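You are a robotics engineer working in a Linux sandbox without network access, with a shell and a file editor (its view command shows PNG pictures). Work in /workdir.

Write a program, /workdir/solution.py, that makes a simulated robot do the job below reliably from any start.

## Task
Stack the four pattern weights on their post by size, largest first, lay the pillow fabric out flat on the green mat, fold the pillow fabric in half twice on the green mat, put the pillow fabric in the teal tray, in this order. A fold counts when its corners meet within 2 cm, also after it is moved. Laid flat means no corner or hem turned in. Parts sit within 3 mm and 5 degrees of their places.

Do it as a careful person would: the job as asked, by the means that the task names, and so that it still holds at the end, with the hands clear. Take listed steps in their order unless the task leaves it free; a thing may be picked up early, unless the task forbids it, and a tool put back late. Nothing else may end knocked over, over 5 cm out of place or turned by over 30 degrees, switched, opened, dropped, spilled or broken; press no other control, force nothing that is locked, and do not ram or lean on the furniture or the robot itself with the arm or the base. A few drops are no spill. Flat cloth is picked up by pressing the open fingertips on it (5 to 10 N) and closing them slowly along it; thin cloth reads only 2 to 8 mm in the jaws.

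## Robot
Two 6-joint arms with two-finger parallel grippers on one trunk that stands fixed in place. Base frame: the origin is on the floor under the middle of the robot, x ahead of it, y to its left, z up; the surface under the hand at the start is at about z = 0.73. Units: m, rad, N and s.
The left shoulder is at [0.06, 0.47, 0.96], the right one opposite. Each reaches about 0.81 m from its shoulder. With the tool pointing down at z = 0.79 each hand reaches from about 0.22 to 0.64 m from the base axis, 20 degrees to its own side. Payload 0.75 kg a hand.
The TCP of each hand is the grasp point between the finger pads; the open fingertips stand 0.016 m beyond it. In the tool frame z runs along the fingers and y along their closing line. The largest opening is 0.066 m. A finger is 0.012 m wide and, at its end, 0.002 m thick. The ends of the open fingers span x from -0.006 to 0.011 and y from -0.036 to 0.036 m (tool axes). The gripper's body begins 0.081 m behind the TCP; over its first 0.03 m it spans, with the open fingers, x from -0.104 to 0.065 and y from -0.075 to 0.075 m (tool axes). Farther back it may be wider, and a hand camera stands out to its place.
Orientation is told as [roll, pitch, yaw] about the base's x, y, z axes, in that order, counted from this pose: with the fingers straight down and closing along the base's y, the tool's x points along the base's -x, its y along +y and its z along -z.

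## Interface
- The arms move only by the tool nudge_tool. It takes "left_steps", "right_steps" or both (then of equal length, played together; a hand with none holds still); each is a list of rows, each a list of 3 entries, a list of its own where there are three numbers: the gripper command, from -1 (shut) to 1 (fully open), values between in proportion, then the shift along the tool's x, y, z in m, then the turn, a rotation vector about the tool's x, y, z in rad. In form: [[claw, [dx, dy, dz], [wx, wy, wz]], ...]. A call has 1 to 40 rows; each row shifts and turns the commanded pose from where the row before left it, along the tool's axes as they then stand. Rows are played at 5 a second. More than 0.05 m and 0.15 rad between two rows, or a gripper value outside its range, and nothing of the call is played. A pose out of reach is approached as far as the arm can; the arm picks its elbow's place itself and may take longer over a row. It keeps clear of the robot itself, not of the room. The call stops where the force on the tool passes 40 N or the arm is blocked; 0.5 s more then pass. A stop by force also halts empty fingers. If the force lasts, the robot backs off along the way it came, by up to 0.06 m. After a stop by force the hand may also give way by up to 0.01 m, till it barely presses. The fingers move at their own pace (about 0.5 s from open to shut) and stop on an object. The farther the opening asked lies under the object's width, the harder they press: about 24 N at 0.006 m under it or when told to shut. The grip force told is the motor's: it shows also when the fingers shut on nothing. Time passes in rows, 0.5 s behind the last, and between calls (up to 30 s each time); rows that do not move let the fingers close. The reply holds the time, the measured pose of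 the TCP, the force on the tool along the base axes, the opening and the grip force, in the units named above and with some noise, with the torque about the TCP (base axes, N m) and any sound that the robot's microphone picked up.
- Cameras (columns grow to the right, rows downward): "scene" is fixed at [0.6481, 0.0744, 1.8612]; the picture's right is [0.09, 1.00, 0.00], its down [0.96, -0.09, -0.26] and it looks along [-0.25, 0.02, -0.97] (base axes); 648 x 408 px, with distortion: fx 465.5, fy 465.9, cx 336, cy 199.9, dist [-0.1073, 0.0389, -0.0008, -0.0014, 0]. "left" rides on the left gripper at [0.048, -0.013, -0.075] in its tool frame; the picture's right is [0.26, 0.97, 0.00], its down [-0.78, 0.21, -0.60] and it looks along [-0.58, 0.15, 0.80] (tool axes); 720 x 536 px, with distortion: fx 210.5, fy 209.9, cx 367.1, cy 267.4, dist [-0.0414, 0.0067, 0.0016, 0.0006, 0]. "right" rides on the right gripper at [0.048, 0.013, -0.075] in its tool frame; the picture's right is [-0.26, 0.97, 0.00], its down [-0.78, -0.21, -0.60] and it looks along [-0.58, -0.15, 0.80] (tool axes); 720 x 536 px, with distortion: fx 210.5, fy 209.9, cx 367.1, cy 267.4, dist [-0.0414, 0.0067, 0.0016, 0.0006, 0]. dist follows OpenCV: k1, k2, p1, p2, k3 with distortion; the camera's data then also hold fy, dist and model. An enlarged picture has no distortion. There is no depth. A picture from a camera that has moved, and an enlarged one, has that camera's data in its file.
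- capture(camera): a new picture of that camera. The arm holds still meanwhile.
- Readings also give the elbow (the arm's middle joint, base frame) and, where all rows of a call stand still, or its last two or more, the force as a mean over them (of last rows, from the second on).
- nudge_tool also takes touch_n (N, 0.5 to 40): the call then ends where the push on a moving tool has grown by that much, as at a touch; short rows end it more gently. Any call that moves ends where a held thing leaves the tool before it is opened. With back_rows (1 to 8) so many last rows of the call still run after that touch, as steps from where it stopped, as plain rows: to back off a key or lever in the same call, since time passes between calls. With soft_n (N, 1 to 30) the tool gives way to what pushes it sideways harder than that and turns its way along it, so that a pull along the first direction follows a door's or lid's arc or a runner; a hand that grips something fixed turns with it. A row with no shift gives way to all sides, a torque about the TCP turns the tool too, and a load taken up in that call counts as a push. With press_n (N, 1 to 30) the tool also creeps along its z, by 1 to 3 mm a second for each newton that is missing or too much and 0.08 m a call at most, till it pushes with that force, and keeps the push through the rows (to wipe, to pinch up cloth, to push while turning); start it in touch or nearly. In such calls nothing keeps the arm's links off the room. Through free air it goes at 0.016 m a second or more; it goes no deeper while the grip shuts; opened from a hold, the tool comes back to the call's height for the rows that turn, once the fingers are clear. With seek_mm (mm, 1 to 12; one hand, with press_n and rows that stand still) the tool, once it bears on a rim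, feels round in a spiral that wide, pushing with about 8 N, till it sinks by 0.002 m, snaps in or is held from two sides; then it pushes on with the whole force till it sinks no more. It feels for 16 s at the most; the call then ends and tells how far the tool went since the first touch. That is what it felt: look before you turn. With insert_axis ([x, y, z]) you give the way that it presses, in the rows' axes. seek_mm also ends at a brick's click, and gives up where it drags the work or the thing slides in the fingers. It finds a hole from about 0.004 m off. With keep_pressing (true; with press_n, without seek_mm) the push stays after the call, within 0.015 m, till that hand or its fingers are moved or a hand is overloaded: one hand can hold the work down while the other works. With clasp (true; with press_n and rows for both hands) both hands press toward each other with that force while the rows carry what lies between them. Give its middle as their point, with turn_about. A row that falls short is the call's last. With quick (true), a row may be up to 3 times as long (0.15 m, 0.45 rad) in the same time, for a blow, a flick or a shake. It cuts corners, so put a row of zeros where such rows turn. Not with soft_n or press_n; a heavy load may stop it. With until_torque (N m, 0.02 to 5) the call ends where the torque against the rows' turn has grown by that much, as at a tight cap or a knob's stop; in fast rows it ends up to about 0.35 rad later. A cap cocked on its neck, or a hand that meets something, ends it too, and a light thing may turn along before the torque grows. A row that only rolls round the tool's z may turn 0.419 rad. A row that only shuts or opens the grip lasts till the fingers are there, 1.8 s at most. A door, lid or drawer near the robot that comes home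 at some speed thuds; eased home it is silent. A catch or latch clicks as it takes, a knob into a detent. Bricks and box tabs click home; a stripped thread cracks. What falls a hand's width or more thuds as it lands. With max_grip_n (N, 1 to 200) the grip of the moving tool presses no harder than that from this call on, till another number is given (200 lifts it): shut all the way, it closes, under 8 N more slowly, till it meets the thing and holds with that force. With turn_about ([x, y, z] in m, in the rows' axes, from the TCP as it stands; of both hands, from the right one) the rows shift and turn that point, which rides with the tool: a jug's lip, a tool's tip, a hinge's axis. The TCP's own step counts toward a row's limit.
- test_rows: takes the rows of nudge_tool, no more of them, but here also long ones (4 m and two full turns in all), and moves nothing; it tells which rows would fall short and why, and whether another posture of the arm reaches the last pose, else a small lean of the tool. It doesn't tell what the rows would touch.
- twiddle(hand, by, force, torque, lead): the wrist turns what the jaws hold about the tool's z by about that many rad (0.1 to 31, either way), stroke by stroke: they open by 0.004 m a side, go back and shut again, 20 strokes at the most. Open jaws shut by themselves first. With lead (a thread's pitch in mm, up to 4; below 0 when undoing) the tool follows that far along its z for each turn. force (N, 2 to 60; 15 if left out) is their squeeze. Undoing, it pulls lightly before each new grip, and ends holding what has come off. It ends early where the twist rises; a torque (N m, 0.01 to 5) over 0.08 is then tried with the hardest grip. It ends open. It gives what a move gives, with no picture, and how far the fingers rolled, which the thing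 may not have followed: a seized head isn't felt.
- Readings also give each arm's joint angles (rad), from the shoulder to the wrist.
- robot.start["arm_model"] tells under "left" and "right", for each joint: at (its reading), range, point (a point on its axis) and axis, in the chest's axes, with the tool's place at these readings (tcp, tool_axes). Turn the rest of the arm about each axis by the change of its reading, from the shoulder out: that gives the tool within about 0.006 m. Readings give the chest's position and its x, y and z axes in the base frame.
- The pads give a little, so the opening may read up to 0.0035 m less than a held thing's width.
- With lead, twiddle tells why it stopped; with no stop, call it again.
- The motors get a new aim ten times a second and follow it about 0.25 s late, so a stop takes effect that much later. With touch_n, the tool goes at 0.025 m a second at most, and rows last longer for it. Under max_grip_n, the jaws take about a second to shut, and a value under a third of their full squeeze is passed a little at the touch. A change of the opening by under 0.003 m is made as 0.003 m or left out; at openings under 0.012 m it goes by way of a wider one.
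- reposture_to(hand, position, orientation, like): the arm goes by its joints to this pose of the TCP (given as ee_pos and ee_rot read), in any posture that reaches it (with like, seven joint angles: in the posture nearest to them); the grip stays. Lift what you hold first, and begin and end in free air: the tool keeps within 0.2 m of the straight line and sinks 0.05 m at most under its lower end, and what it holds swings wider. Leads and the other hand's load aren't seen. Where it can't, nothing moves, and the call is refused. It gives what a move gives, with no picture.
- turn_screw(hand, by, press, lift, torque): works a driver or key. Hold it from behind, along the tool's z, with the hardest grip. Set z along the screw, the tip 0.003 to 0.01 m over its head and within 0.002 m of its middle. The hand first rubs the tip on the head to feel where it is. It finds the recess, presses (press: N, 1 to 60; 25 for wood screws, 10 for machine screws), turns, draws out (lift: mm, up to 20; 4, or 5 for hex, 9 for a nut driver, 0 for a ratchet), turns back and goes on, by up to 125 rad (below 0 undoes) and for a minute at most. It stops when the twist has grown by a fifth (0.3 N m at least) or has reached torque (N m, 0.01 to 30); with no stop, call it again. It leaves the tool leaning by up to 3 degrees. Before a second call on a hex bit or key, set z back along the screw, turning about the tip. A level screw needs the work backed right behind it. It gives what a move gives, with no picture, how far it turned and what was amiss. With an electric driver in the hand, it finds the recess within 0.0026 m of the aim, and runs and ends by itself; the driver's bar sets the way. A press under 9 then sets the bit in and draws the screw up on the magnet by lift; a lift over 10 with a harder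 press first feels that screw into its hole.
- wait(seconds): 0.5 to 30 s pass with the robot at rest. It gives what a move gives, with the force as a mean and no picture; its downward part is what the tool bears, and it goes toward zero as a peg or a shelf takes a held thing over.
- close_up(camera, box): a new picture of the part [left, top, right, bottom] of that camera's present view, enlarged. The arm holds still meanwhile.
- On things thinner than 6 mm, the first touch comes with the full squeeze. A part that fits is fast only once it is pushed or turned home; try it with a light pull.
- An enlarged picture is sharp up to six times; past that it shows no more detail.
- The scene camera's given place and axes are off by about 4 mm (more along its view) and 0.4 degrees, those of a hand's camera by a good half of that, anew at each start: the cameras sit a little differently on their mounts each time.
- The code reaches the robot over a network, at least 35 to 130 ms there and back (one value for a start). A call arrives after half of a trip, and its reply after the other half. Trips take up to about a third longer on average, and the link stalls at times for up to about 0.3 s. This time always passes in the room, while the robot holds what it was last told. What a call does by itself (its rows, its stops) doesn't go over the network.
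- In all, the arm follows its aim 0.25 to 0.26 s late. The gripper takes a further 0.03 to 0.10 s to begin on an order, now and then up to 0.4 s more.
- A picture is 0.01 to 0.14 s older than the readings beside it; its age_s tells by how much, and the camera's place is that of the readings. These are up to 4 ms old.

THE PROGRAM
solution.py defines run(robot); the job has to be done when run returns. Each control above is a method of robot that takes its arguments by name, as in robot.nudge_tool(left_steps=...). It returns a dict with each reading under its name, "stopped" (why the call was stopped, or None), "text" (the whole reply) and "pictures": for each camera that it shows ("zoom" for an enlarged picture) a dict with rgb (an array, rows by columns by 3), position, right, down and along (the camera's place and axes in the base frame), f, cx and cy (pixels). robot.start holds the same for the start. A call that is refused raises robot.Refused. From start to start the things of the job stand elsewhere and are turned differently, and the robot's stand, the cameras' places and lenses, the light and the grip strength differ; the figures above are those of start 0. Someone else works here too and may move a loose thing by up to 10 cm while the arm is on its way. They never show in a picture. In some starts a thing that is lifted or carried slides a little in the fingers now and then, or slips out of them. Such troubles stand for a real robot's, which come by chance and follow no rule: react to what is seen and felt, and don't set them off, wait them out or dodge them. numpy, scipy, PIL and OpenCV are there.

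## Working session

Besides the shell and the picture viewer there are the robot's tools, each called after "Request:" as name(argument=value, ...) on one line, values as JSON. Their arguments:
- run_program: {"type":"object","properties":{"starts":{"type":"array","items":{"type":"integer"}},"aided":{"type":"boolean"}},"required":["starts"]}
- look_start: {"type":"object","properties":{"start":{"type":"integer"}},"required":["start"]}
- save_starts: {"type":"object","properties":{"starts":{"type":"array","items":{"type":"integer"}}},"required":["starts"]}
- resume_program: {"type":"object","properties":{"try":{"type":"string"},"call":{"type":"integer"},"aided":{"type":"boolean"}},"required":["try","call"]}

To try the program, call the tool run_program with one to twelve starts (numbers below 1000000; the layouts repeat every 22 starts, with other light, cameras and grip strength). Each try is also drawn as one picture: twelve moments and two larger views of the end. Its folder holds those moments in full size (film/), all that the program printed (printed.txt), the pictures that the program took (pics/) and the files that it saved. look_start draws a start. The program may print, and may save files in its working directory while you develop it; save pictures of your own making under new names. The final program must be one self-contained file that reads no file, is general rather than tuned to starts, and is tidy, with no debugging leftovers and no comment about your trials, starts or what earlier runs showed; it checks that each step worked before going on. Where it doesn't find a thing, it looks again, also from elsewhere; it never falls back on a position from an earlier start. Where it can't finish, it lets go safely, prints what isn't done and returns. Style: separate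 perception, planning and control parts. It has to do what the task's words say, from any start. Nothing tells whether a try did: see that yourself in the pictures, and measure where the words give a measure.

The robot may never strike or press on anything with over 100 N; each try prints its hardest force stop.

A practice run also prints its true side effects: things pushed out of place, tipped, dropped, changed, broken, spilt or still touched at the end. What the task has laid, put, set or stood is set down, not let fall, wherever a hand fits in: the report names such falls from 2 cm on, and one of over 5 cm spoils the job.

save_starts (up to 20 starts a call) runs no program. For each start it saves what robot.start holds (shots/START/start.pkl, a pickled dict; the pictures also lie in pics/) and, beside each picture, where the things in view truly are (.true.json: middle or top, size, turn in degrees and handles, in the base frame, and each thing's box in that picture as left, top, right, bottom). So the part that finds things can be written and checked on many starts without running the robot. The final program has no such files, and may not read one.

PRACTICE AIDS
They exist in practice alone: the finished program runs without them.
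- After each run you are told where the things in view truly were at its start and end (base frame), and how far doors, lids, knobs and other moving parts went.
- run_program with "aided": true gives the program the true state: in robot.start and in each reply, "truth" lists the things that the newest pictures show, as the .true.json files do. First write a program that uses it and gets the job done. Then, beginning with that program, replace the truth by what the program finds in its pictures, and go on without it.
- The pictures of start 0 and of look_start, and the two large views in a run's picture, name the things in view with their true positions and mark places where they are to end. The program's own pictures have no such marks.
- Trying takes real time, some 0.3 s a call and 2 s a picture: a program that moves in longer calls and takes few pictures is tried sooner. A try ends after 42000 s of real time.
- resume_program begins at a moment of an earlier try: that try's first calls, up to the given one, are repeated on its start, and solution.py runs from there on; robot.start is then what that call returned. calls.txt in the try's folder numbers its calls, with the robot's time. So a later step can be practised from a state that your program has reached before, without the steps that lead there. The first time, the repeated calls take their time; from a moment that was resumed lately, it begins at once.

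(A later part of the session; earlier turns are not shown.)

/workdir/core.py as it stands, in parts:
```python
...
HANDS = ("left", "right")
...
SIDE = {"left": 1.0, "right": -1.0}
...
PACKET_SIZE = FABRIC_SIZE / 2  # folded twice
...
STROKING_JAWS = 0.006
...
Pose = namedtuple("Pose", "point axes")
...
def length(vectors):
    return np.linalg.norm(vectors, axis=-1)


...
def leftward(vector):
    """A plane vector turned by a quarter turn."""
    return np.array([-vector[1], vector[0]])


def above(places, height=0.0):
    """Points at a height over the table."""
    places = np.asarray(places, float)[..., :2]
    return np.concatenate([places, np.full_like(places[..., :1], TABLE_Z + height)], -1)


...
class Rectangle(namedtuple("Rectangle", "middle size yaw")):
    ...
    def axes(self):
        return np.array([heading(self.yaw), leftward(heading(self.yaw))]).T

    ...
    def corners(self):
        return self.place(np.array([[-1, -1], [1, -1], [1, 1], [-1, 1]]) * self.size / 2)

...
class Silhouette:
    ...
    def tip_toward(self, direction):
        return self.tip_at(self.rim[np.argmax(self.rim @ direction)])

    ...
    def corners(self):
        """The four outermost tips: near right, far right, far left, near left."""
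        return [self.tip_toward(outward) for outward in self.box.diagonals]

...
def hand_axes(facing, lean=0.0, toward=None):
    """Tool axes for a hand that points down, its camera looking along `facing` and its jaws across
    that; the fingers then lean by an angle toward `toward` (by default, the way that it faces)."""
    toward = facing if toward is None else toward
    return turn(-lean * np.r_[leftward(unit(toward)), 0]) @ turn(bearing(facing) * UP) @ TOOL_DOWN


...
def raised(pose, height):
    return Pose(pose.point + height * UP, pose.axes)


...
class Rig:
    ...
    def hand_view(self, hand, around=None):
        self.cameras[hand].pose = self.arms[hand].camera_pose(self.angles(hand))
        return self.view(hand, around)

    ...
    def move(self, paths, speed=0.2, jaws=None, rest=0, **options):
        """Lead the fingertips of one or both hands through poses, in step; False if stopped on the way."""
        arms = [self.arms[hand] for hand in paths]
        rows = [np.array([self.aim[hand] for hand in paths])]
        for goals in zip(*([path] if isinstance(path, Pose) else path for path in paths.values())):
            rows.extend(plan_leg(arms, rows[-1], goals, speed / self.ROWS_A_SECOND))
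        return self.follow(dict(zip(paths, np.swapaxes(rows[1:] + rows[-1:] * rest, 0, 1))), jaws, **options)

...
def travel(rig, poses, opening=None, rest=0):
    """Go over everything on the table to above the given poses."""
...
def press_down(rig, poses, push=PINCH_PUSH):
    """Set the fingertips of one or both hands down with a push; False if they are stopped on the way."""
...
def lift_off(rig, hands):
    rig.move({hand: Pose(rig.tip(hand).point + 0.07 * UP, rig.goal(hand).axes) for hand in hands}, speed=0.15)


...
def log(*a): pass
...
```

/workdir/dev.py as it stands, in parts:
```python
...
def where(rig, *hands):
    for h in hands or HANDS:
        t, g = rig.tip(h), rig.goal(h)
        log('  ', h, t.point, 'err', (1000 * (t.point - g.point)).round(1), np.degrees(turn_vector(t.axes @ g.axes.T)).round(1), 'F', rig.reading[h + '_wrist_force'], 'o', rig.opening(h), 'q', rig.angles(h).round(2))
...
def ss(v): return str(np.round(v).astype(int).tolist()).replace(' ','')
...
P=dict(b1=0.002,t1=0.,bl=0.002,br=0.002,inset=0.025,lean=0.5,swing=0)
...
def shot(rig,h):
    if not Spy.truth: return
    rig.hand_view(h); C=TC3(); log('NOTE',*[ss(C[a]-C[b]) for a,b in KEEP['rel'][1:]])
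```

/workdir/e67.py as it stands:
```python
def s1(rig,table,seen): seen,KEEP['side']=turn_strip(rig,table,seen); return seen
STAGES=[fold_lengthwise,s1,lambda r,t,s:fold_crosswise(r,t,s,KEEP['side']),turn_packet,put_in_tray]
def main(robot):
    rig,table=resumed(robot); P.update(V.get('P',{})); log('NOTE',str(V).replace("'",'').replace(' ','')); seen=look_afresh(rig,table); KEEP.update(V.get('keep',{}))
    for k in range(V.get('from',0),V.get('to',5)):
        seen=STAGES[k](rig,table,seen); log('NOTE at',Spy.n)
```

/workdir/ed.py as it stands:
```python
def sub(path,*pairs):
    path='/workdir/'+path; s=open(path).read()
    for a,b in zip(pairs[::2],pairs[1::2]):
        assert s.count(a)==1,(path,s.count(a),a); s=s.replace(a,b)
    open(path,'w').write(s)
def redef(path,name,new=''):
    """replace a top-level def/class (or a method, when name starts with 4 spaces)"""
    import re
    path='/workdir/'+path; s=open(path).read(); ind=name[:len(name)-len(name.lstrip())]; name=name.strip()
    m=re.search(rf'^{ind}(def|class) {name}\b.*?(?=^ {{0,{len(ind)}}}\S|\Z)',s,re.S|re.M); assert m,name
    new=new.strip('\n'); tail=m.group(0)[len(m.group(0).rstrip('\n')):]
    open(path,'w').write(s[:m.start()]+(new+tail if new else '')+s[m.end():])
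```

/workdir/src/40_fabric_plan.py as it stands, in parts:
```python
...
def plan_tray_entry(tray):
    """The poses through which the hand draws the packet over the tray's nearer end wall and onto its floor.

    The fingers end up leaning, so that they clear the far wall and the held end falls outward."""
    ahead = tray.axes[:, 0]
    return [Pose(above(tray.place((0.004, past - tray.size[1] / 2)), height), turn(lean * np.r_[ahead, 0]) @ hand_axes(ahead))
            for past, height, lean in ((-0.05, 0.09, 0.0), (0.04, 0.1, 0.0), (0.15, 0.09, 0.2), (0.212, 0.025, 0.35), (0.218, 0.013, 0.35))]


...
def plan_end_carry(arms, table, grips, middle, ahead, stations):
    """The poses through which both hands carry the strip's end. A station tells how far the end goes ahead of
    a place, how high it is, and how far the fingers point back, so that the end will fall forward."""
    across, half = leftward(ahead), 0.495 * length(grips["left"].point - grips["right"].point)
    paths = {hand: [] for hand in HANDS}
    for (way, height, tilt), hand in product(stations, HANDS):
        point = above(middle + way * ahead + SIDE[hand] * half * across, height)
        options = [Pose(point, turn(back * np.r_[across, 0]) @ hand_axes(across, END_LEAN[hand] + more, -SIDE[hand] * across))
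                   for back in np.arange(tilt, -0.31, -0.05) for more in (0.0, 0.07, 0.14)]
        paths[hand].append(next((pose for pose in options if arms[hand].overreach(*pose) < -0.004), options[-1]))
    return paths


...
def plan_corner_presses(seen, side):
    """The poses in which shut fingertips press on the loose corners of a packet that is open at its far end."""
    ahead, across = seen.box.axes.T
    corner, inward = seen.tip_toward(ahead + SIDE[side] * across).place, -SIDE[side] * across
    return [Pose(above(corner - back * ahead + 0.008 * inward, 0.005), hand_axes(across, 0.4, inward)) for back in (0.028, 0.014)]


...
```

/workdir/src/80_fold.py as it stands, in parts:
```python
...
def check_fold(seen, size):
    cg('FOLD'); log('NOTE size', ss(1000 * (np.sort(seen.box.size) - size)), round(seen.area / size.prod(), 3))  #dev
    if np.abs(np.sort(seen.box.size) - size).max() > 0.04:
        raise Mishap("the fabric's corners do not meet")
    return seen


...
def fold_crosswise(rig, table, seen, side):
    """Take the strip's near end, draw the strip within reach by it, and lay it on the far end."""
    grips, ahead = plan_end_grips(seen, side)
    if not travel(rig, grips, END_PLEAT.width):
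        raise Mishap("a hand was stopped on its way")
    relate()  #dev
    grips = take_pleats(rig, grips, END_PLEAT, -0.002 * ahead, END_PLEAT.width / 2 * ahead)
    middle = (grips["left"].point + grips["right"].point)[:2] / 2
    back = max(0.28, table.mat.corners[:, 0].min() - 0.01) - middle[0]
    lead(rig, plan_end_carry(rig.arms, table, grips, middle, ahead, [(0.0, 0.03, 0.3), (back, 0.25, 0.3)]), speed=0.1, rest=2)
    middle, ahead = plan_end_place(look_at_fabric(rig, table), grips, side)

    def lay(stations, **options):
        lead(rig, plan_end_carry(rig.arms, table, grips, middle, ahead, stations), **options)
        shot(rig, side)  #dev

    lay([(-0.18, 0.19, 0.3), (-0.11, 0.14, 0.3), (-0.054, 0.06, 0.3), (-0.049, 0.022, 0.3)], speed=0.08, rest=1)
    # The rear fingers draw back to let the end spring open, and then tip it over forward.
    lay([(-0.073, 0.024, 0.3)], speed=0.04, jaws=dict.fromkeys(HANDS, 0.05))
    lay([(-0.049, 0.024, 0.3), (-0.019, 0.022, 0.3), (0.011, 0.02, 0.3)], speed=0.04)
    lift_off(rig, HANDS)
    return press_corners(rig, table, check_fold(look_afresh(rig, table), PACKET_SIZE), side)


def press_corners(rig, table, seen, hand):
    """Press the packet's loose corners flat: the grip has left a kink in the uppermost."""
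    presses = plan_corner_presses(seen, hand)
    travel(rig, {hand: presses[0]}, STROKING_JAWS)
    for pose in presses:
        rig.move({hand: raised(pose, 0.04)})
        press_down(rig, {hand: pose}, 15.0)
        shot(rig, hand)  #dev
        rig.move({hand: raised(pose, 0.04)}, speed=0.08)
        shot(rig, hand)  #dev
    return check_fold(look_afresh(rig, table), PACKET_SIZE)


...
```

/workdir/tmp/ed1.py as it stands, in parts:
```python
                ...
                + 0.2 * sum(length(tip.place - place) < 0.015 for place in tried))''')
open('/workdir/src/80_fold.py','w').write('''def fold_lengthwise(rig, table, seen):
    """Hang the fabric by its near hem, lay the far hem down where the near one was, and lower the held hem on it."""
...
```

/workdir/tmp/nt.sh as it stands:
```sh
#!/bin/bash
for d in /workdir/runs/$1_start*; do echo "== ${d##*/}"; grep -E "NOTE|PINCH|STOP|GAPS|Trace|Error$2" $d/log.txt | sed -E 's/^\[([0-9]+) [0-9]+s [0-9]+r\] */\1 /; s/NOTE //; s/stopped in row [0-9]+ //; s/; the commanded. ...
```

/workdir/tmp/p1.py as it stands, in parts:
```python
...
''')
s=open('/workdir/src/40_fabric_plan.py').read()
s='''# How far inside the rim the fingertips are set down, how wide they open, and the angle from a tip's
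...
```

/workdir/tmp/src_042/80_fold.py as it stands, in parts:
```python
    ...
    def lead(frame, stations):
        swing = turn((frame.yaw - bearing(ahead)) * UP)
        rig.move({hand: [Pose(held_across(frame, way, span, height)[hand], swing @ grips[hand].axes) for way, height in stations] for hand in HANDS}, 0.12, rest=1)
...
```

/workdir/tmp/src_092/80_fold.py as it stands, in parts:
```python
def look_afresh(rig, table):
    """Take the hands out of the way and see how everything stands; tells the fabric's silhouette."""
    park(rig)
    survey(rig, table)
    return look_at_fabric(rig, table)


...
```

Request:
resume_program(try="120_start7", call=171, aided=true)

```text
start 7: the program ran to its end; ended at 382 s after 104 calls; force stops 0; side effects: none; picture: runs/128_start7/film.png
truly, at the start (base frame, m): weight post middle [0.573, -0.366, 0.772], turned 131.0 degrees; large pattern weight middle [0.403, -0.447, 0.744], turned -94.0 degrees; medium pattern weight middle [0.324, -0.37, 0.744], turned 111.0 degrees; small pattern weight middle [0.325, -0.443, 0.744], turned 1.0 degrees; tiny pattern weight middle [0.408, -0.371, 0.744], turned -94.0 degrees; pillow fabric middle [0.65, 0.318, 0.753], its own corners [[0.746, 0.395, 0.745], [0.574, 0.422, 0.739], [0.54, 0.251, 0.739], [0.741, 0.222, 0.747]], 27% lying open; green mat top [0.475, -0.025, 0.73], turned 90.0 degrees; fabric tray top [0.394, 0.366, 0.734], turned -94.0 degrees; pattern weight tray middle [0.358, -0.414, 0.736], turned -94.0 degrees; teal tray middle [0.394, 0.366, 0.75], turned -94.0 degrees; remnant basket middle [0.65, 0.315, 0.76], turned -100.0 degrees
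truly, at the end (base frame, m): weight post middle [0.573, -0.366, 0.772], turned 131.0 degrees; large pattern weight middle [0.403, -0.447, 0.744], turned -94.0 degrees; medium pattern weight middle [0.324, -0.37, 0.744], turned 111.0 degrees; small pattern weight middle [0.325, -0.443, 0.744], turned 1.0 degrees; tiny pattern weight middle [0.408, -0.371, 0.744], turned -94.0 degrees; pillow fabric middle [0.375, 0.015, 0.738], its own corners [[0.318, -0.075, 0.743], [0.305, -0.067, 0.731], [0.302, -0.077, 0.732], [0.327, -0.102, 0.731]], 26% lying open; green mat top [0.475, -0.025, 0.73], turned 90.0 degrees; fabric tray top [0.394, 0.366, 0.734], turned -94.0 degrees; teal tray middle [0.394, 0.366, 0.75], turned -94.0 degrees; remnant basket middle [0.65, 0.315, 0.76], turned -100.0 degrees; pattern weight tray middle [0.358, -0.414, 0.736], turned -94.0 degrees
71, in run
    try: main(spy)
         ~~~~^^^^^
  File "solution.py", line 2271, in main
    seen=STAGES[k](rig,table,seen); log('NOTE at',Spy.n)
  File "solution.py", line 2068, in put_in_tray
    take_pleats(rig, grips, PACKET_PLEAT, -0.004 * seen.box.axes[:, 1], PACKET_PLEAT.width / 2 * seen.box.axes[:, 1])
    ~~~~~~~~~~~^^^^^^^^^^^^^^^^^^^^^^^^^^^^^^^^^^^^^^^^^^^^^^^^^^^^^^^^^^^^^^^^^^^^^^^^^^^^^^^^^^^^^^^^^^^^^^^^^^^^^^
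  File "solution.py", line 1991, in take_pleats
    raise Mishap("the jaws get no clean hold of all layers")
<run_path>.Mishap: the jaws get no clean hold of all layers
```

```bash
cd /workdir && bash tmp/nt.sh 128; R=0.15 python3 tmp/hv.py 128 5 7:184-270
```

```text
== 128_start7
173 {from:2,keep:{side:right}}|178 near [-9,0,-2]|183 Pr0.0029|184 Pl0.0047|190 [-27,10,46] [-40,5,16]|192 [-7,10,52] [-29,8,40]|194 [36,10,0] [15,8,22]|199 FOLD[37,[-1,4,20],[-16,-4,1],[-4,-7,1],[20,6,1]]|199 size [12,12] 0.955|204 [35,10,1] [14,8,1]|206 [38,10,0] [15,6,6]|210 [37,11,0] [14,10,2]|212 [38,8,0] [14,6,6]|216 FOLD[38,[-2,4,7],[-16,-2,1],[-6,-6,1],[22,6,1]]|216 size [13,14] 0.96|216 at 216|227 FOLD[42,[6,1,8],[-6,16,1],[-8,6,2],[8,-24,1]]|227 size [17,20] 0.994|227 at 227|231 STOP (left hand): LT|233 Pl0.0025|241 STOP (left hand): LT|243 Pl0.0025|252 Pl0.0025|254 STOP (left hand): LT|262 Pl0.0019|269 STOP (left hand): LT|271 Pl0.0025|275 Traceback (most recent call last):|    seen=STAGES[k](rig,table,seen); log('at',Spy.n)|
```

View /workdir/tmp/a.png

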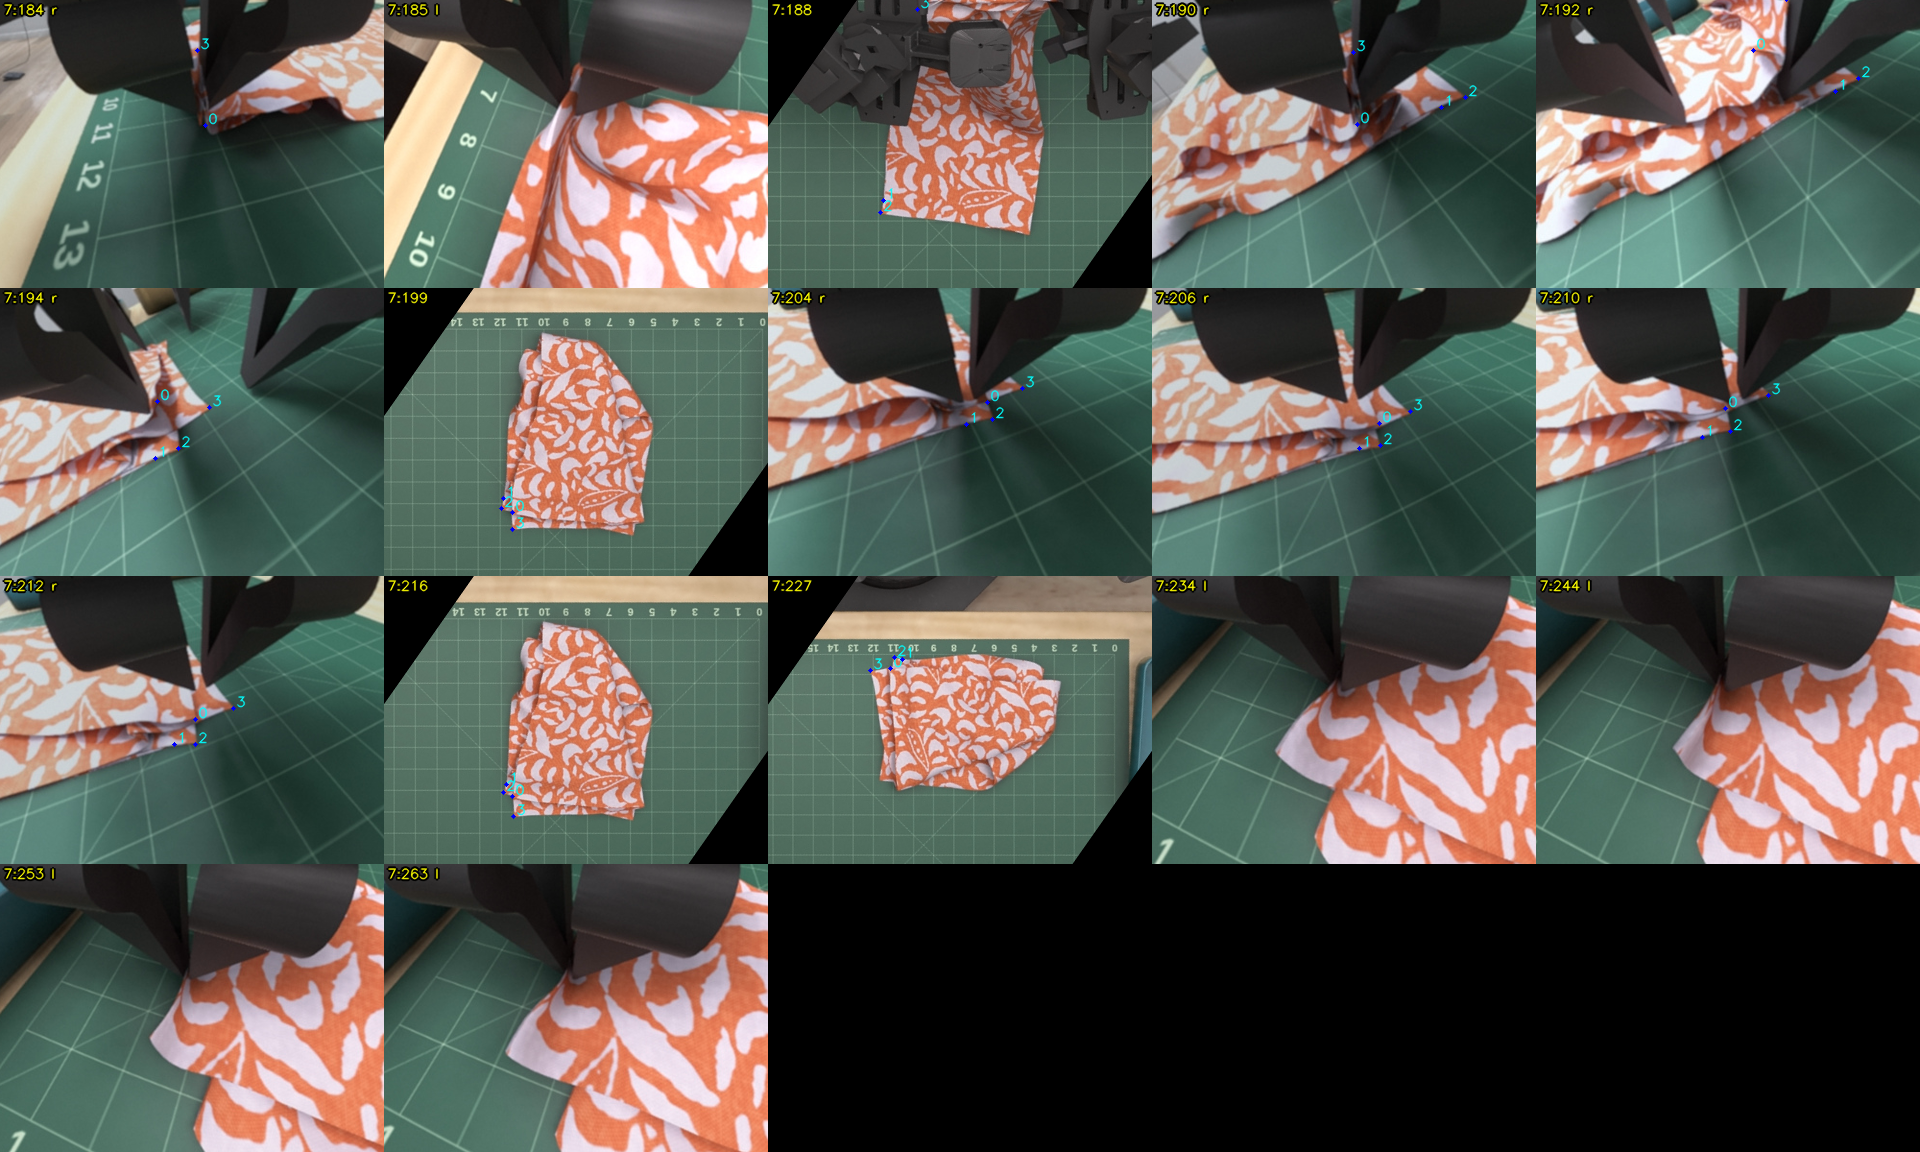

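```bash
cd /workdir && python3 - <<'E'
from ed import *
sub('src/80_fold.py','''    back = max(0.28, table.mat.corners[:, 0].min() - 0.01) - middle[0]
    lead(rig, plan_end_carry(rig.arms, table, grips, middle, ahead, [(0.0, 0.03, 0.3), (back, 0.25, 0.3)]), speed=0.1, rest=2)
''','''    back = table.mat.corners[:, 0].min() - P.get('back', 0.04) - middle[0]
    lead(rig, plan_end_carry(rig.arms, table, grips, middle, ahead, [(0.0, 0.03, 0.3), (back, P.get('top', 0.19), 0.3)]), speed=0.1, rest=2)
    where(rig); [rig.hand_view(h) for h in HANDS]  #dev
''','''    lay([(-0.18, 0.19, 0.3), (-0.11, 0.14, 0.3), (-0.054, 0.06, 0.3), (-0.049, 0.022, 0.3)], speed=0.08, rest=1)
''','''    log('NOTE end', ss(1000 * middle))  #dev
    lay([(-0.21, 0.17, 0.3), (-0.125, 0.14, 0.3), (-0.058, 0.06, 0.3), (-0.049, 0.022, 0.3)], speed=0.08, rest=1)
''','''    # The rear fingers draw back to let the end spring open, and then tip it over forward.
''','''    # The rear fingers draw back to let the end spring open; it falls forward as the front ones leave.
''','''    lay([(-0.049, 0.024, 0.3), (-0.019, 0.022, 0.3), (0.011, 0.02, 0.3)], speed=0.04)
    lift_off(rig, HANDS)
''','''    lay([(-0.055, 0.035, 0.3), (-0.025, 0.075, 0.3)], speed=0.05)
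    if P.get('nopress'): return check_fold(look_afresh(rig, table), PACKET_SIZE)  #dev
''')
sub('src/40_fabric_plan.py','''    across, half = leftward(ahead), 0.495 * length(grips["left"].point - grips["right"].point)''','''    across, half = leftward(ahead), P.get('span', 0.495) * length(grips["left"].point - grips["right"].point)''')
E
./v.sh e67.py "{'from':2,'to':3,'keep':{'side':'right'},'P':dict(nopress=1,span=0.505)}" 120_start7:171
```

```text
(no output)
```

Request:
resume_program(try="120_start7", call=171, aided=true)

```text
start 7: the program ran to its end; ended at 282 s after 32 calls; force stops 1, the hardest at 40 N; side effects: none; picture: runs/129_start7/film.png
truly, at the start (base frame, m): weight post middle [0.573, -0.366, 0.772], turned 131.0 degrees; large pattern weight middle [0.403, -0.447, 0.744], turned -94.0 degrees; medium pattern weight middle [0.324, -0.37, 0.744], turned 111.0 degrees; small pattern weight middle [0.325, -0.443, 0.744], turned 1.0 degrees; tiny pattern weight middle [0.408, -0.371, 0.744], turned -94.0 degrees; pillow fabric middle [0.65, 0.318, 0.753], its own corners [[0.746, 0.395, 0.745], [0.574, 0.422, 0.739], [0.54, 0.251, 0.739], [0.741, 0.222, 0.747]], 27% lying open; green mat top [0.475, -0.025, 0.73], turned 90.0 degrees; fabric tray top [0.394, 0.366, 0.734], turned -94.0 degrees; pattern weight tray middle [0.358, -0.414, 0.736], turned -94.0 degrees; teal tray middle [0.394, 0.366, 0.75], turned -94.0 degrees; remnant basket middle [0.65, 0.315, 0.76], turned -100.0 degrees
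truly, at the end (base frame, m): weight post middle [0.573, -0.366, 0.772], turned 131.0 degrees; large pattern weight middle [0.403, -0.447, 0.744], turned -94.0 degrees; medium pattern weight middle [0.324, -0.37, 0.744], turned 111.0 degrees; small pattern weight middle [0.325, -0.443, 0.744], turned 1.0 degrees; tiny pattern weight middle [0.408, -0.371, 0.744], turned -94.0 degrees; pillow fabric middle [0.402, -0.023, 0.735], its own corners [[0.485, -0.097, 0.749], [0.499, -0.099, 0.731], [0.512, -0.101, 0.731], [0.509, -0.092, 0.732]], 28% lying open; green mat top [0.475, -0.025, 0.73], turned 90.0 degrees; fabric tray top [0.394, 0.366, 0.734], turned -94.0 degrees; pattern weight tray middle [0.358, -0.414, 0.736], turned -94.0 degrees; teal tray middle [0.394, 0.366, 0.75], turned -94.0 degrees
```

```bash
cd /workdir && bash tmp/nt.sh 129; R=0.2 python3 tmp/hv.py 129 5 7:184-270
```

```text
== 129_start7
173 {from:2,to:3,keep:{side:right},P:{nopress:1,span:0.505}}|178 near [-9,0,-2]|182 STOP (left hand): the force on the tool passed its limit at 40 N (the readings are from after the stop)|183 STOP (right hand): LT|184 Pr0.0029|185 Pl0.0044|191 end [513,-19]|195 [-28,12,48] [-39,3,16]|197 [-23,19,43] [-47,16,30]|199 [10,7,1] [-14,2,18]|203 FOLD[32,[-16,0,19],[-2,-2,1],[11,-4,1],[8,5,2]]|203 size [21,6] 1.082|203 at 203|
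```

View /workdir/tmp/a.png

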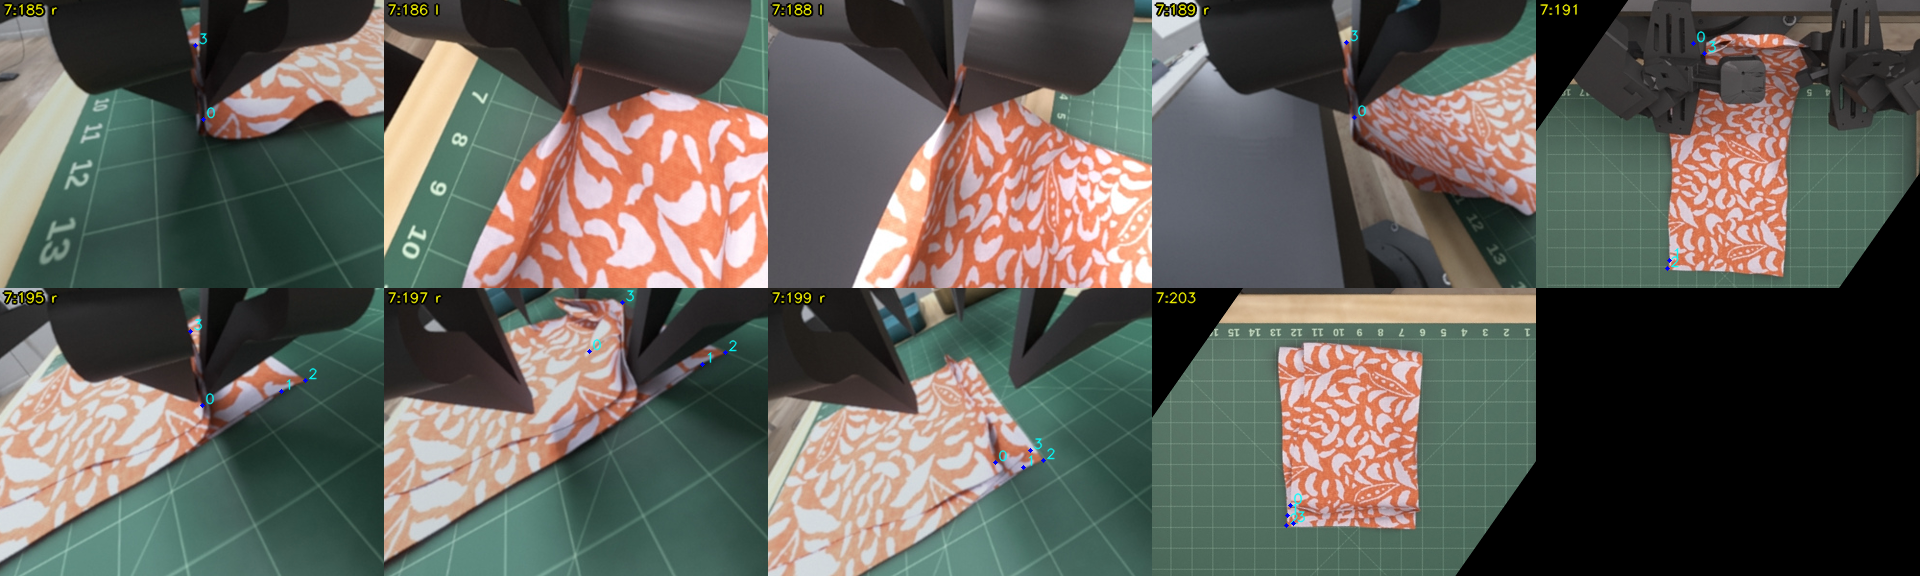

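```bash
cd /workdir && awk -F'[][ ]' '$2>=178 && $2<=191' runs/129_start7/log.txt | cut -c1-220; grep -n "def pressing" -A16 src/*.py; python3 - <<'E'
from ed import *
sub('src/80_fold.py','''    presses = plan_corner_presses(seen, hand)
    travel(rig, {hand: presses[0]}, STROKING_JAWS)
    for pose in presses:
        rig.move({hand: raised(pose, 0.04)})
        press_down(rig, {hand: pose}, 15.0)
        shot(rig, hand)  #dev
        rig.move({hand: raised(pose, 0.04)}, speed=0.08)
        shot(rig, hand)  #dev
''','''    start, *presses = plan_corner_presses(seen, hand)
    travel(rig, {hand: start}, STROKING_JAWS)
    rig.move({hand: raised(start, 0.008)}, speed=0.12)
    for pose in presses:
        rig.move({hand: raised(pose, 0.006)}, speed=0.05)
        shot(rig, hand)  #dev
        press_down(rig, {hand: pose}, 15.0)
        shot(rig, hand)  #dev
        rig.move({hand: raised(pose, 0.006)}, speed=0.08)
    lift_off(rig, [hand])
''')
sub('src/40_fabric_plan.py','for back in (0.028, 0.014)]','for back in (0.075, 0.028, 0.014)]',"P.get('span', 0.495)","P.get('span', 0.505)")
E
./v.sh e67.py "{'from':2,'keep':{'side':'right'}}" 120_start7:171
```

```text
[178 252s 16r] NOTE near [-9,0,-2]
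[180 254s 20r]    right [ 0.2988 -0.066   0.7342] err [ 3.6 -3.   5.4] [ 0.6 -0.2 -0.3] F [-3.7, -11.1, 20.5] o 0.0553 q [ 0.9   0.59  1.93  0.76  0.36 -1.42]
[180 254s 20r]    left [0.2952 0.0562 0.7321] err [ 0.1 -0.7  3.7] [-0.5  0.1  0.5] F [-3.0, 4.1, 13.8] o 0.0551 q [0.99 0.62 1.81 0.36 0.38 2.3 ]
[181 255s 23r]    left [0.2953 0.0558 0.7326] err [ 0.2 -1.1  6.6] [-0.5 -0.2 -0.6] F [-4.3, 8.8, 19.9] o 0.0555 q [0.99 0.62 1.81 0.36 0.38 2.28]
[182 256s 28r]    >> nudge_tool ['stopped in row 2 (left hand): the force on the tool passed its limit at 40 N (the readings are from after the stop); the commanded pose is now the measured one']
[182 256s 28r] STOP stopped in row 2 (left hand): the force on the tool passed its limit at 40 N (the readings are from after the stop); the commanded pose is now the measured one
[183 258s 37r]    >> nudge_tool ['stopped in row 6 (right hand): the held thing left the tool; the commanded pose is now the measured one']
[183 258s 37r] STOP stopped in row 6 (right hand): the held thing left the tool; the commanded pose is now the measured one
[184 259s 41r] PINCHED right 0.0029
[185 259s 44r] PINCHED left 0.0044
[187 263s 60r]    left [0.2164 0.0542 0.919 ] err [ 1.5  1.9 -1. ] [ 0.5 -0.2  0.1] F [2.6, -2.2, -2.2] o 0.0044 q [1.01 0.26 1.71 0.54 1.02 2.4 ]
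[187 263s 60r]    right [ 0.2192 -0.0661  0.9193] err [ 0.1  0.2 -0.7] [-0.4  0.2 -0. ] F [3.4, 3.7, -1.3] o 0.0029 q [ 0.93  0.2   1.84  0.58  1.01 -0.91]
[191 263s 66r]    fabric [[0.226, -0.085, 0.918], [0.505, -0.1, 0.731], [0.517, -0.102, 0.731], [0.239, -0.075, 0.95]] open 0.37 top 0.95 {}
[191 263s 66r]    seen 0.044 Rectangle(middle=array([ 0.346 , -0.0061]), size=array([0.343, 0.174]), yaw=np.float64(-0.11271190155098756))
[191 263s 66r] NOTE end [513,-19]
src/30_arm.py:97:    def pressing(self, pose, seed, push):
src/30_arm.py-98-        """The pose to aim at, so that the soft joints press the fingertips straight down where they stand."""
src/30_arm.py-99-        angles = self.solve(pose, seed)[0]
src/30_arm.py-100-        _, pivots, spindles = self.chain(angles)
src/30_arm.py-101-        return self.tip_pose(angles - push * np.cross(spindles, pose.point - pivots)[:, 2] / self.STIFFNESS)
src/30_arm.py-102-
src/30_arm.py-103-    def overreach(self, point, axes):
src/30_arm.py-104-        """By how much the wrist would have to go beyond its reach."""
src/30_arm.py-105-        lowest = self.limits[1, 1] - 0.025
src/30_arm.py-106-        stretched = [(lowest, bend) for bend in np.linspace(1.7, 0.7, 6)] + [(lowest - k / 6, 0.7) for k in range(1, 8)]
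src/30_arm.py-107-        tips = [self.tip_pose(np.array([bearing(self.outward(point)), lift, bend, 0, 0.5, 0])) for lift, bend in stretched]
src/30_arm.py-108-        farthest = np.array([tip.point - self.hand_length * tip.axes[:, 2] for tip in tips]) - self.shoulder
src/30_arm.py-109-        wrist = point - self.hand_length * axes[..., 2] - self.shoulder
src/30_arm.py-110-        return length(wrist[..., :2]) - np.interp(wrist[..., 2], farthest[:, 2], length(farthest[:, :2]))
src/30_arm.py-111-
src/30_arm.py-112-    def within(self, place, radius):
src/30_arm.py-113-        """A place, drawn in toward the shoulder if it lies farther out than a radius."""
```

Request:
resume_program(try="120_start7", call=171, aided=true)

```text
start 7: the program ran to its end; ended at 343 s after 74 calls; force stops 1, the hardest at 40 N; side effects: none; picture: runs/130_start7/film.png
truly, at the start (base frame, m): weight post middle [0.573, -0.366, 0.772], turned 131.0 degrees; large pattern weight middle [0.403, -0.447, 0.744], turned -94.0 degrees; medium pattern weight middle [0.324, -0.37, 0.744], turned 111.0 degrees; small pattern weight middle [0.325, -0.443, 0.744], turned 1.0 degrees; tiny pattern weight middle [0.408, -0.371, 0.744], turned -94.0 degrees; pillow fabric middle [0.65, 0.318, 0.753], its own corners [[0.746, 0.395, 0.745], [0.574, 0.422, 0.739], [0.54, 0.251, 0.739], [0.741, 0.222, 0.747]], 27% lying open; green mat top [0.475, -0.025, 0.73], turned 90.0 degrees; fabric tray top [0.394, 0.366, 0.734], turned -94.0 degrees; pattern weight tray middle [0.358, -0.414, 0.736], turned -94.0 degrees; teal tray middle [0.394, 0.366, 0.75], turned -94.0 degrees; remnant basket middle [0.65, 0.315, 0.76], turned -100.0 degrees
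truly, at the end (base frame, m): weight post middle [0.573, -0.366, 0.772], turned 131.0 degrees; large pattern weight middle [0.403, -0.447, 0.744], turned -94.0 degrees; medium pattern weight middle [0.324, -0.37, 0.744], turned 111.0 degrees; small pattern weight middle [0.325, -0.443, 0.744], turned 1.0 degrees; tiny pattern weight middle [0.408, -0.371, 0.744], turned -94.0 degrees; pillow fabric middle [0.393, 0.366, 0.738], its own corners [[0.305, 0.286, 0.75], [0.305, 0.274, 0.735], [0.303, 0.263, 0.735], [0.309, 0.276, 0.737]], 27% lying open; green mat top [0.475, -0.025, 0.73], turned 90.0 degrees; fabric tray top [0.394, 0.368, 0.734], turned -94.0 degrees; pattern weight tray middle [0.358, -0.414, 0.736], turned -94.0 degrees; teal tray middle [0.394, 0.368, 0.75], turned -94.0 degrees
```

```bash
cd /workdir && bash tmp/nt.sh 130; R=0.17 python3 tmp/hv.py 130 5 7:196-290
```

```text
== 130_start7
173 {from:2,keep:{side:right}}|178 near [-9,0,-2]|182 STOP (left hand): the force on the tool passed its limit at 40 N (the readings are from after the stop)|183 STOP (right hand): LT|184 Pr0.0029|185 Pl0.0044|191 end [512,-20]|195 [-30,12,48] [-41,3,16]|197 [-22,13,43] [-47,9,30]|199 [8,7,1] [-16,2,18]|203 FOLD[33,[-17,0,19],[-1,-2,1],[11,-3,1],[7,5,2]]|203 size [21,7] 1.086|207 [8,7,1] [-6,4,17]|209 [7,7,3] [-5,3,17]|212 [8,7,1] [5,6,4]|214 [8,7,2] [5,6,2]|220 FOLD[19,[-6,2,15],[-5,-2,1],[7,-4,1],[3,4,2]]|220 size [20,8] 1.088|220 at 220|231 FOLD[20,[0,6,15],[-2,4,1],[-4,-8,1],[4,-4,2]]|231 size [19,10] 1.086|231 at 231|236 Pl0.0046|245 FOLD[27,[0,11,20],[0,-1,5],[-2,-12,5],[4,1,7]]|245 size [18,13] 1.108|245 in 9|245 at 245|
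```

View /workdir/tmp/a.png

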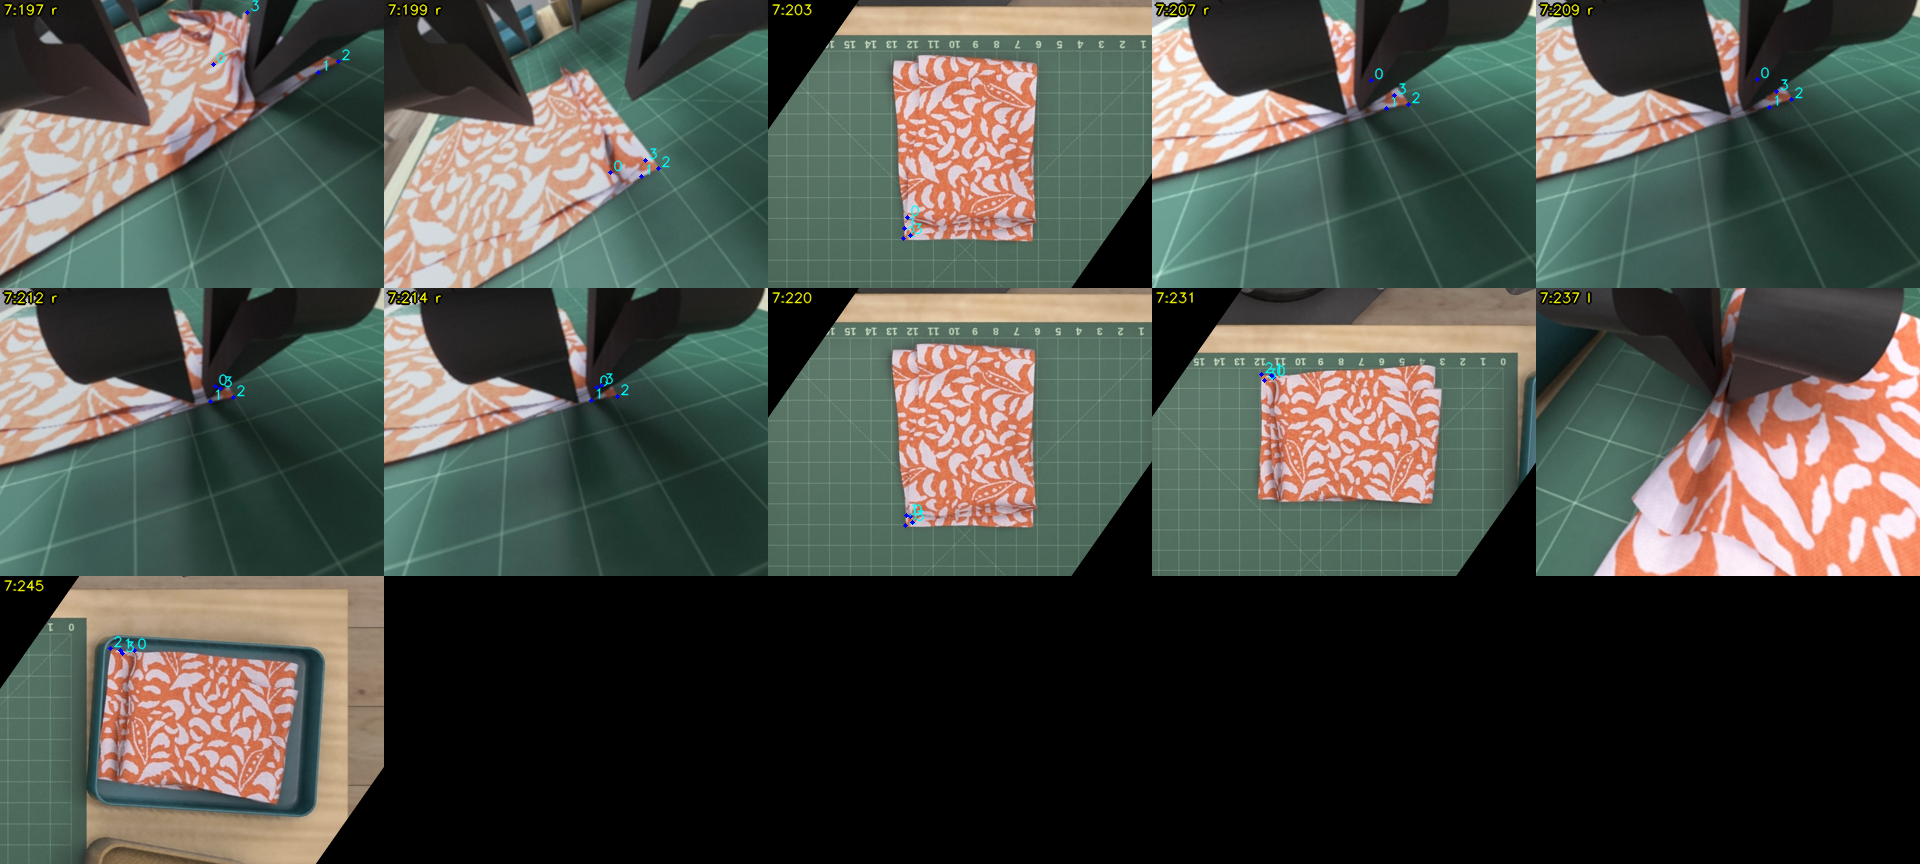

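```bash
cd /workdir && python3 - <<'E'
from ed import *
redef('src/80_fold.py','press_corners','''def press_end(rig, table, seen, hand):
    """Stroke the packet's open end forward and press it flat: the grip has left a kink in its uppermost layer."""
    strokes = plan_end_presses(seen, hand)
    travel(rig, {hand: strokes[0][0]}, STROKING_JAWS)
    for start, end in strokes:
        rig.move({hand: [raised(start, 0.025), raised(start, 0.007)]}, speed=0.12)
        rig.move({hand: raised(end, 0.006)}, speed=0.05)
        press_down(rig, {hand: end}, 12.0)
        rig.move({hand: raised(end, 0.035)}, speed=0.12)
        shot(rig, hand)  #dev
    return check_fold(look_afresh(rig, table), PACKET_SIZE)
''')
sub('src/80_fold.py','return press_corners(','return press_end(','(-0.058, 0.06, 0.3), (-0.049, 0.022, 0.3)]','(-0.054, 0.06, 0.3), (-0.045, 0.022, 0.3)]','(-0.073, 0.024, 0.3)','(-0.069, 0.024, 0.3)','(-0.055, 0.035, 0.3), (-0.025, 0.075, 0.3)','(-0.051, 0.035, 0.3), (-0.021, 0.075, 0.3)')
redef('src/40_fabric_plan.py','plan_corner_presses','''def plan_end_presses(seen, side):
    """The poses between which shut fingertips stroke toward the packet's far end, nearer and nearer to its loose corners."""
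    ahead, across = seen.box.axes.T
    corner, inward = seen.tip_toward(ahead + SIDE[side] * across).place, -SIDE[side] * across
    return [[Pose(above(corner - back * ahead + inset * inward, 0.005), hand_axes(across, 0.4, inward)) for back in (0.06, 0.014)]
            for inset in P.get('insets', (0.13, 0.09, 0.06, 0.035, 0.01))]
''')
sub('src/40_fabric_plan.py','(0.212, 0.025, 0.35), (0.218, 0.013, 0.35)','(0.195, 0.03, 0.35), (0.197, 0.013, 0.35)')
E
./v.sh e67.py "{'from':2,'keep':{'side':'right'},'P':dict(insets=(0.01,0.035,0.06,0.09,0.13,0.01))}" 120_start7:171
```

```text
(no output)
```

Request:
resume_program(try="120_start7", call=171, aided=true)

```text
start 7: the program ran to its end; ended at 333 s after 67 calls; force stops 1, the hardest at 40 N; side effects: none; picture: runs/131_start7/film.png
truly, at the start (base frame, m): weight post middle [0.573, -0.366, 0.772], turned 131.0 degrees; large pattern weight middle [0.403, -0.447, 0.744], turned -94.0 degrees; medium pattern weight middle [0.324, -0.37, 0.744], turned 111.0 degrees; small pattern weight middle [0.325, -0.443, 0.744], turned 1.0 degrees; tiny pattern weight middle [0.408, -0.371, 0.744], turned -94.0 degrees; pillow fabric middle [0.65, 0.318, 0.753], its own corners [[0.746, 0.395, 0.745], [0.574, 0.422, 0.739], [0.54, 0.251, 0.739], [0.741, 0.222, 0.747]], 27% lying open; green mat top [0.475, -0.025, 0.73], turned 90.0 degrees; fabric tray top [0.394, 0.366, 0.734], turned -94.0 degrees; pattern weight tray middle [0.358, -0.414, 0.736], turned -94.0 degrees; teal tray middle [0.394, 0.366, 0.75], turned -94.0 degrees; remnant basket middle [0.65, 0.315, 0.76], turned -100.0 degrees
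truly, at the end (base frame, m): weight post middle [0.573, -0.366, 0.772], turned 131.0 degrees; large pattern weight middle [0.403, -0.447, 0.744], turned -94.0 degrees; medium pattern weight middle [0.324, -0.37, 0.744], turned 111.0 degrees; small pattern weight middle [0.325, -0.443, 0.744], turned 1.0 degrees; tiny pattern weight middle [0.408, -0.371, 0.744], turned -94.0 degrees; pillow fabric middle [0.599, -0.007, 0.735], its own corners [[0.723, -0.038, 0.744], [0.704, -0.057, 0.731], [0.716, -0.055, 0.731], [0.728, -0.039, 0.731]], 27% lying open; green mat top [0.475, -0.025, 0.73], turned 90.0 degrees; fabric tray top [0.394, 0.366, 0.734], turned -94.0 degrees; remnant basket middle [0.65, 0.315, 0.76], turned -100.0 degrees; pattern weight tray middle [0.358, -0.414, 0.736], turned -94.0 degrees
Traceback (most recent call last):
  File "solution.py", line 2174, in run
    try: main(spy)
         ~~~~^^^^^
  File "solution.py", line 2274, in main
    seen=STAGES[k](rig,table,seen); log('NOTE at',Spy.n)
  File "solution.py", line 2063, in turn_packet
    swivel(rig, {"left": plan_packet_turn(rig.arms["left"], table, seen.box)}, FULL_OPENING)
    ~~~~~~^^^^^^^^^^^^^^^^^^^^^^^^^^^^^^^^^^^^^^^^^^^^^^^^^^^^^^^^^^^^^^^^^^^^^^^^^^^^^^^^^^
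  File "solution.py", line 1483, in swivel
    raise Mishap("a hand was stopped on its way")
<run_path>.Mishap: a hand was stopped on its way
```

```bash
cd /workdir && bash tmp/nt.sh 131; R=0.17 python3 tmp/hv.py 131 6 7:202-330
```

```text
== 131_start7
173 {from:2,keep:{side:right},P:{insets:(0.01,0.035,0.06,0.09,0.13,0.01)}}|178 near [-9,0,-2]|183 Pr0.0027|184 Pl0.0047|190 end [510,-15]|192 [-29,3,45] [-41,2,16]|194 [20,20,3] [16,28,13]|196 [24,15,0] [19,19,10]|200 FOLD[28,[5,10,11],[-14,-8,1],[-2,-8,1],[10,6,1]]|200 size [18,3] 1.035|206 [24,18,0] [16,21,14]|211 [23,20,0] [21,26,13]|216 [23,19,0] [20,25,13]|222 [24,17,0] [23,23,13]|228 [26,13,0] [23,18,13]|233 [24,18,0] [19,19,13]|237 FOLD[30,[5,9,14],[-14,-10,1],[-2,-8,1],[10,8,1]]|237 size [15,8] 1.053|237 at 237|238 STOP (left hand): the force on the tool passed its limit at 40 N (the readings are from after the stop)|238 Traceback (most recent call last):|    seen=STAGES[k](rig,table,seen); log('at',Spy.n)|
```

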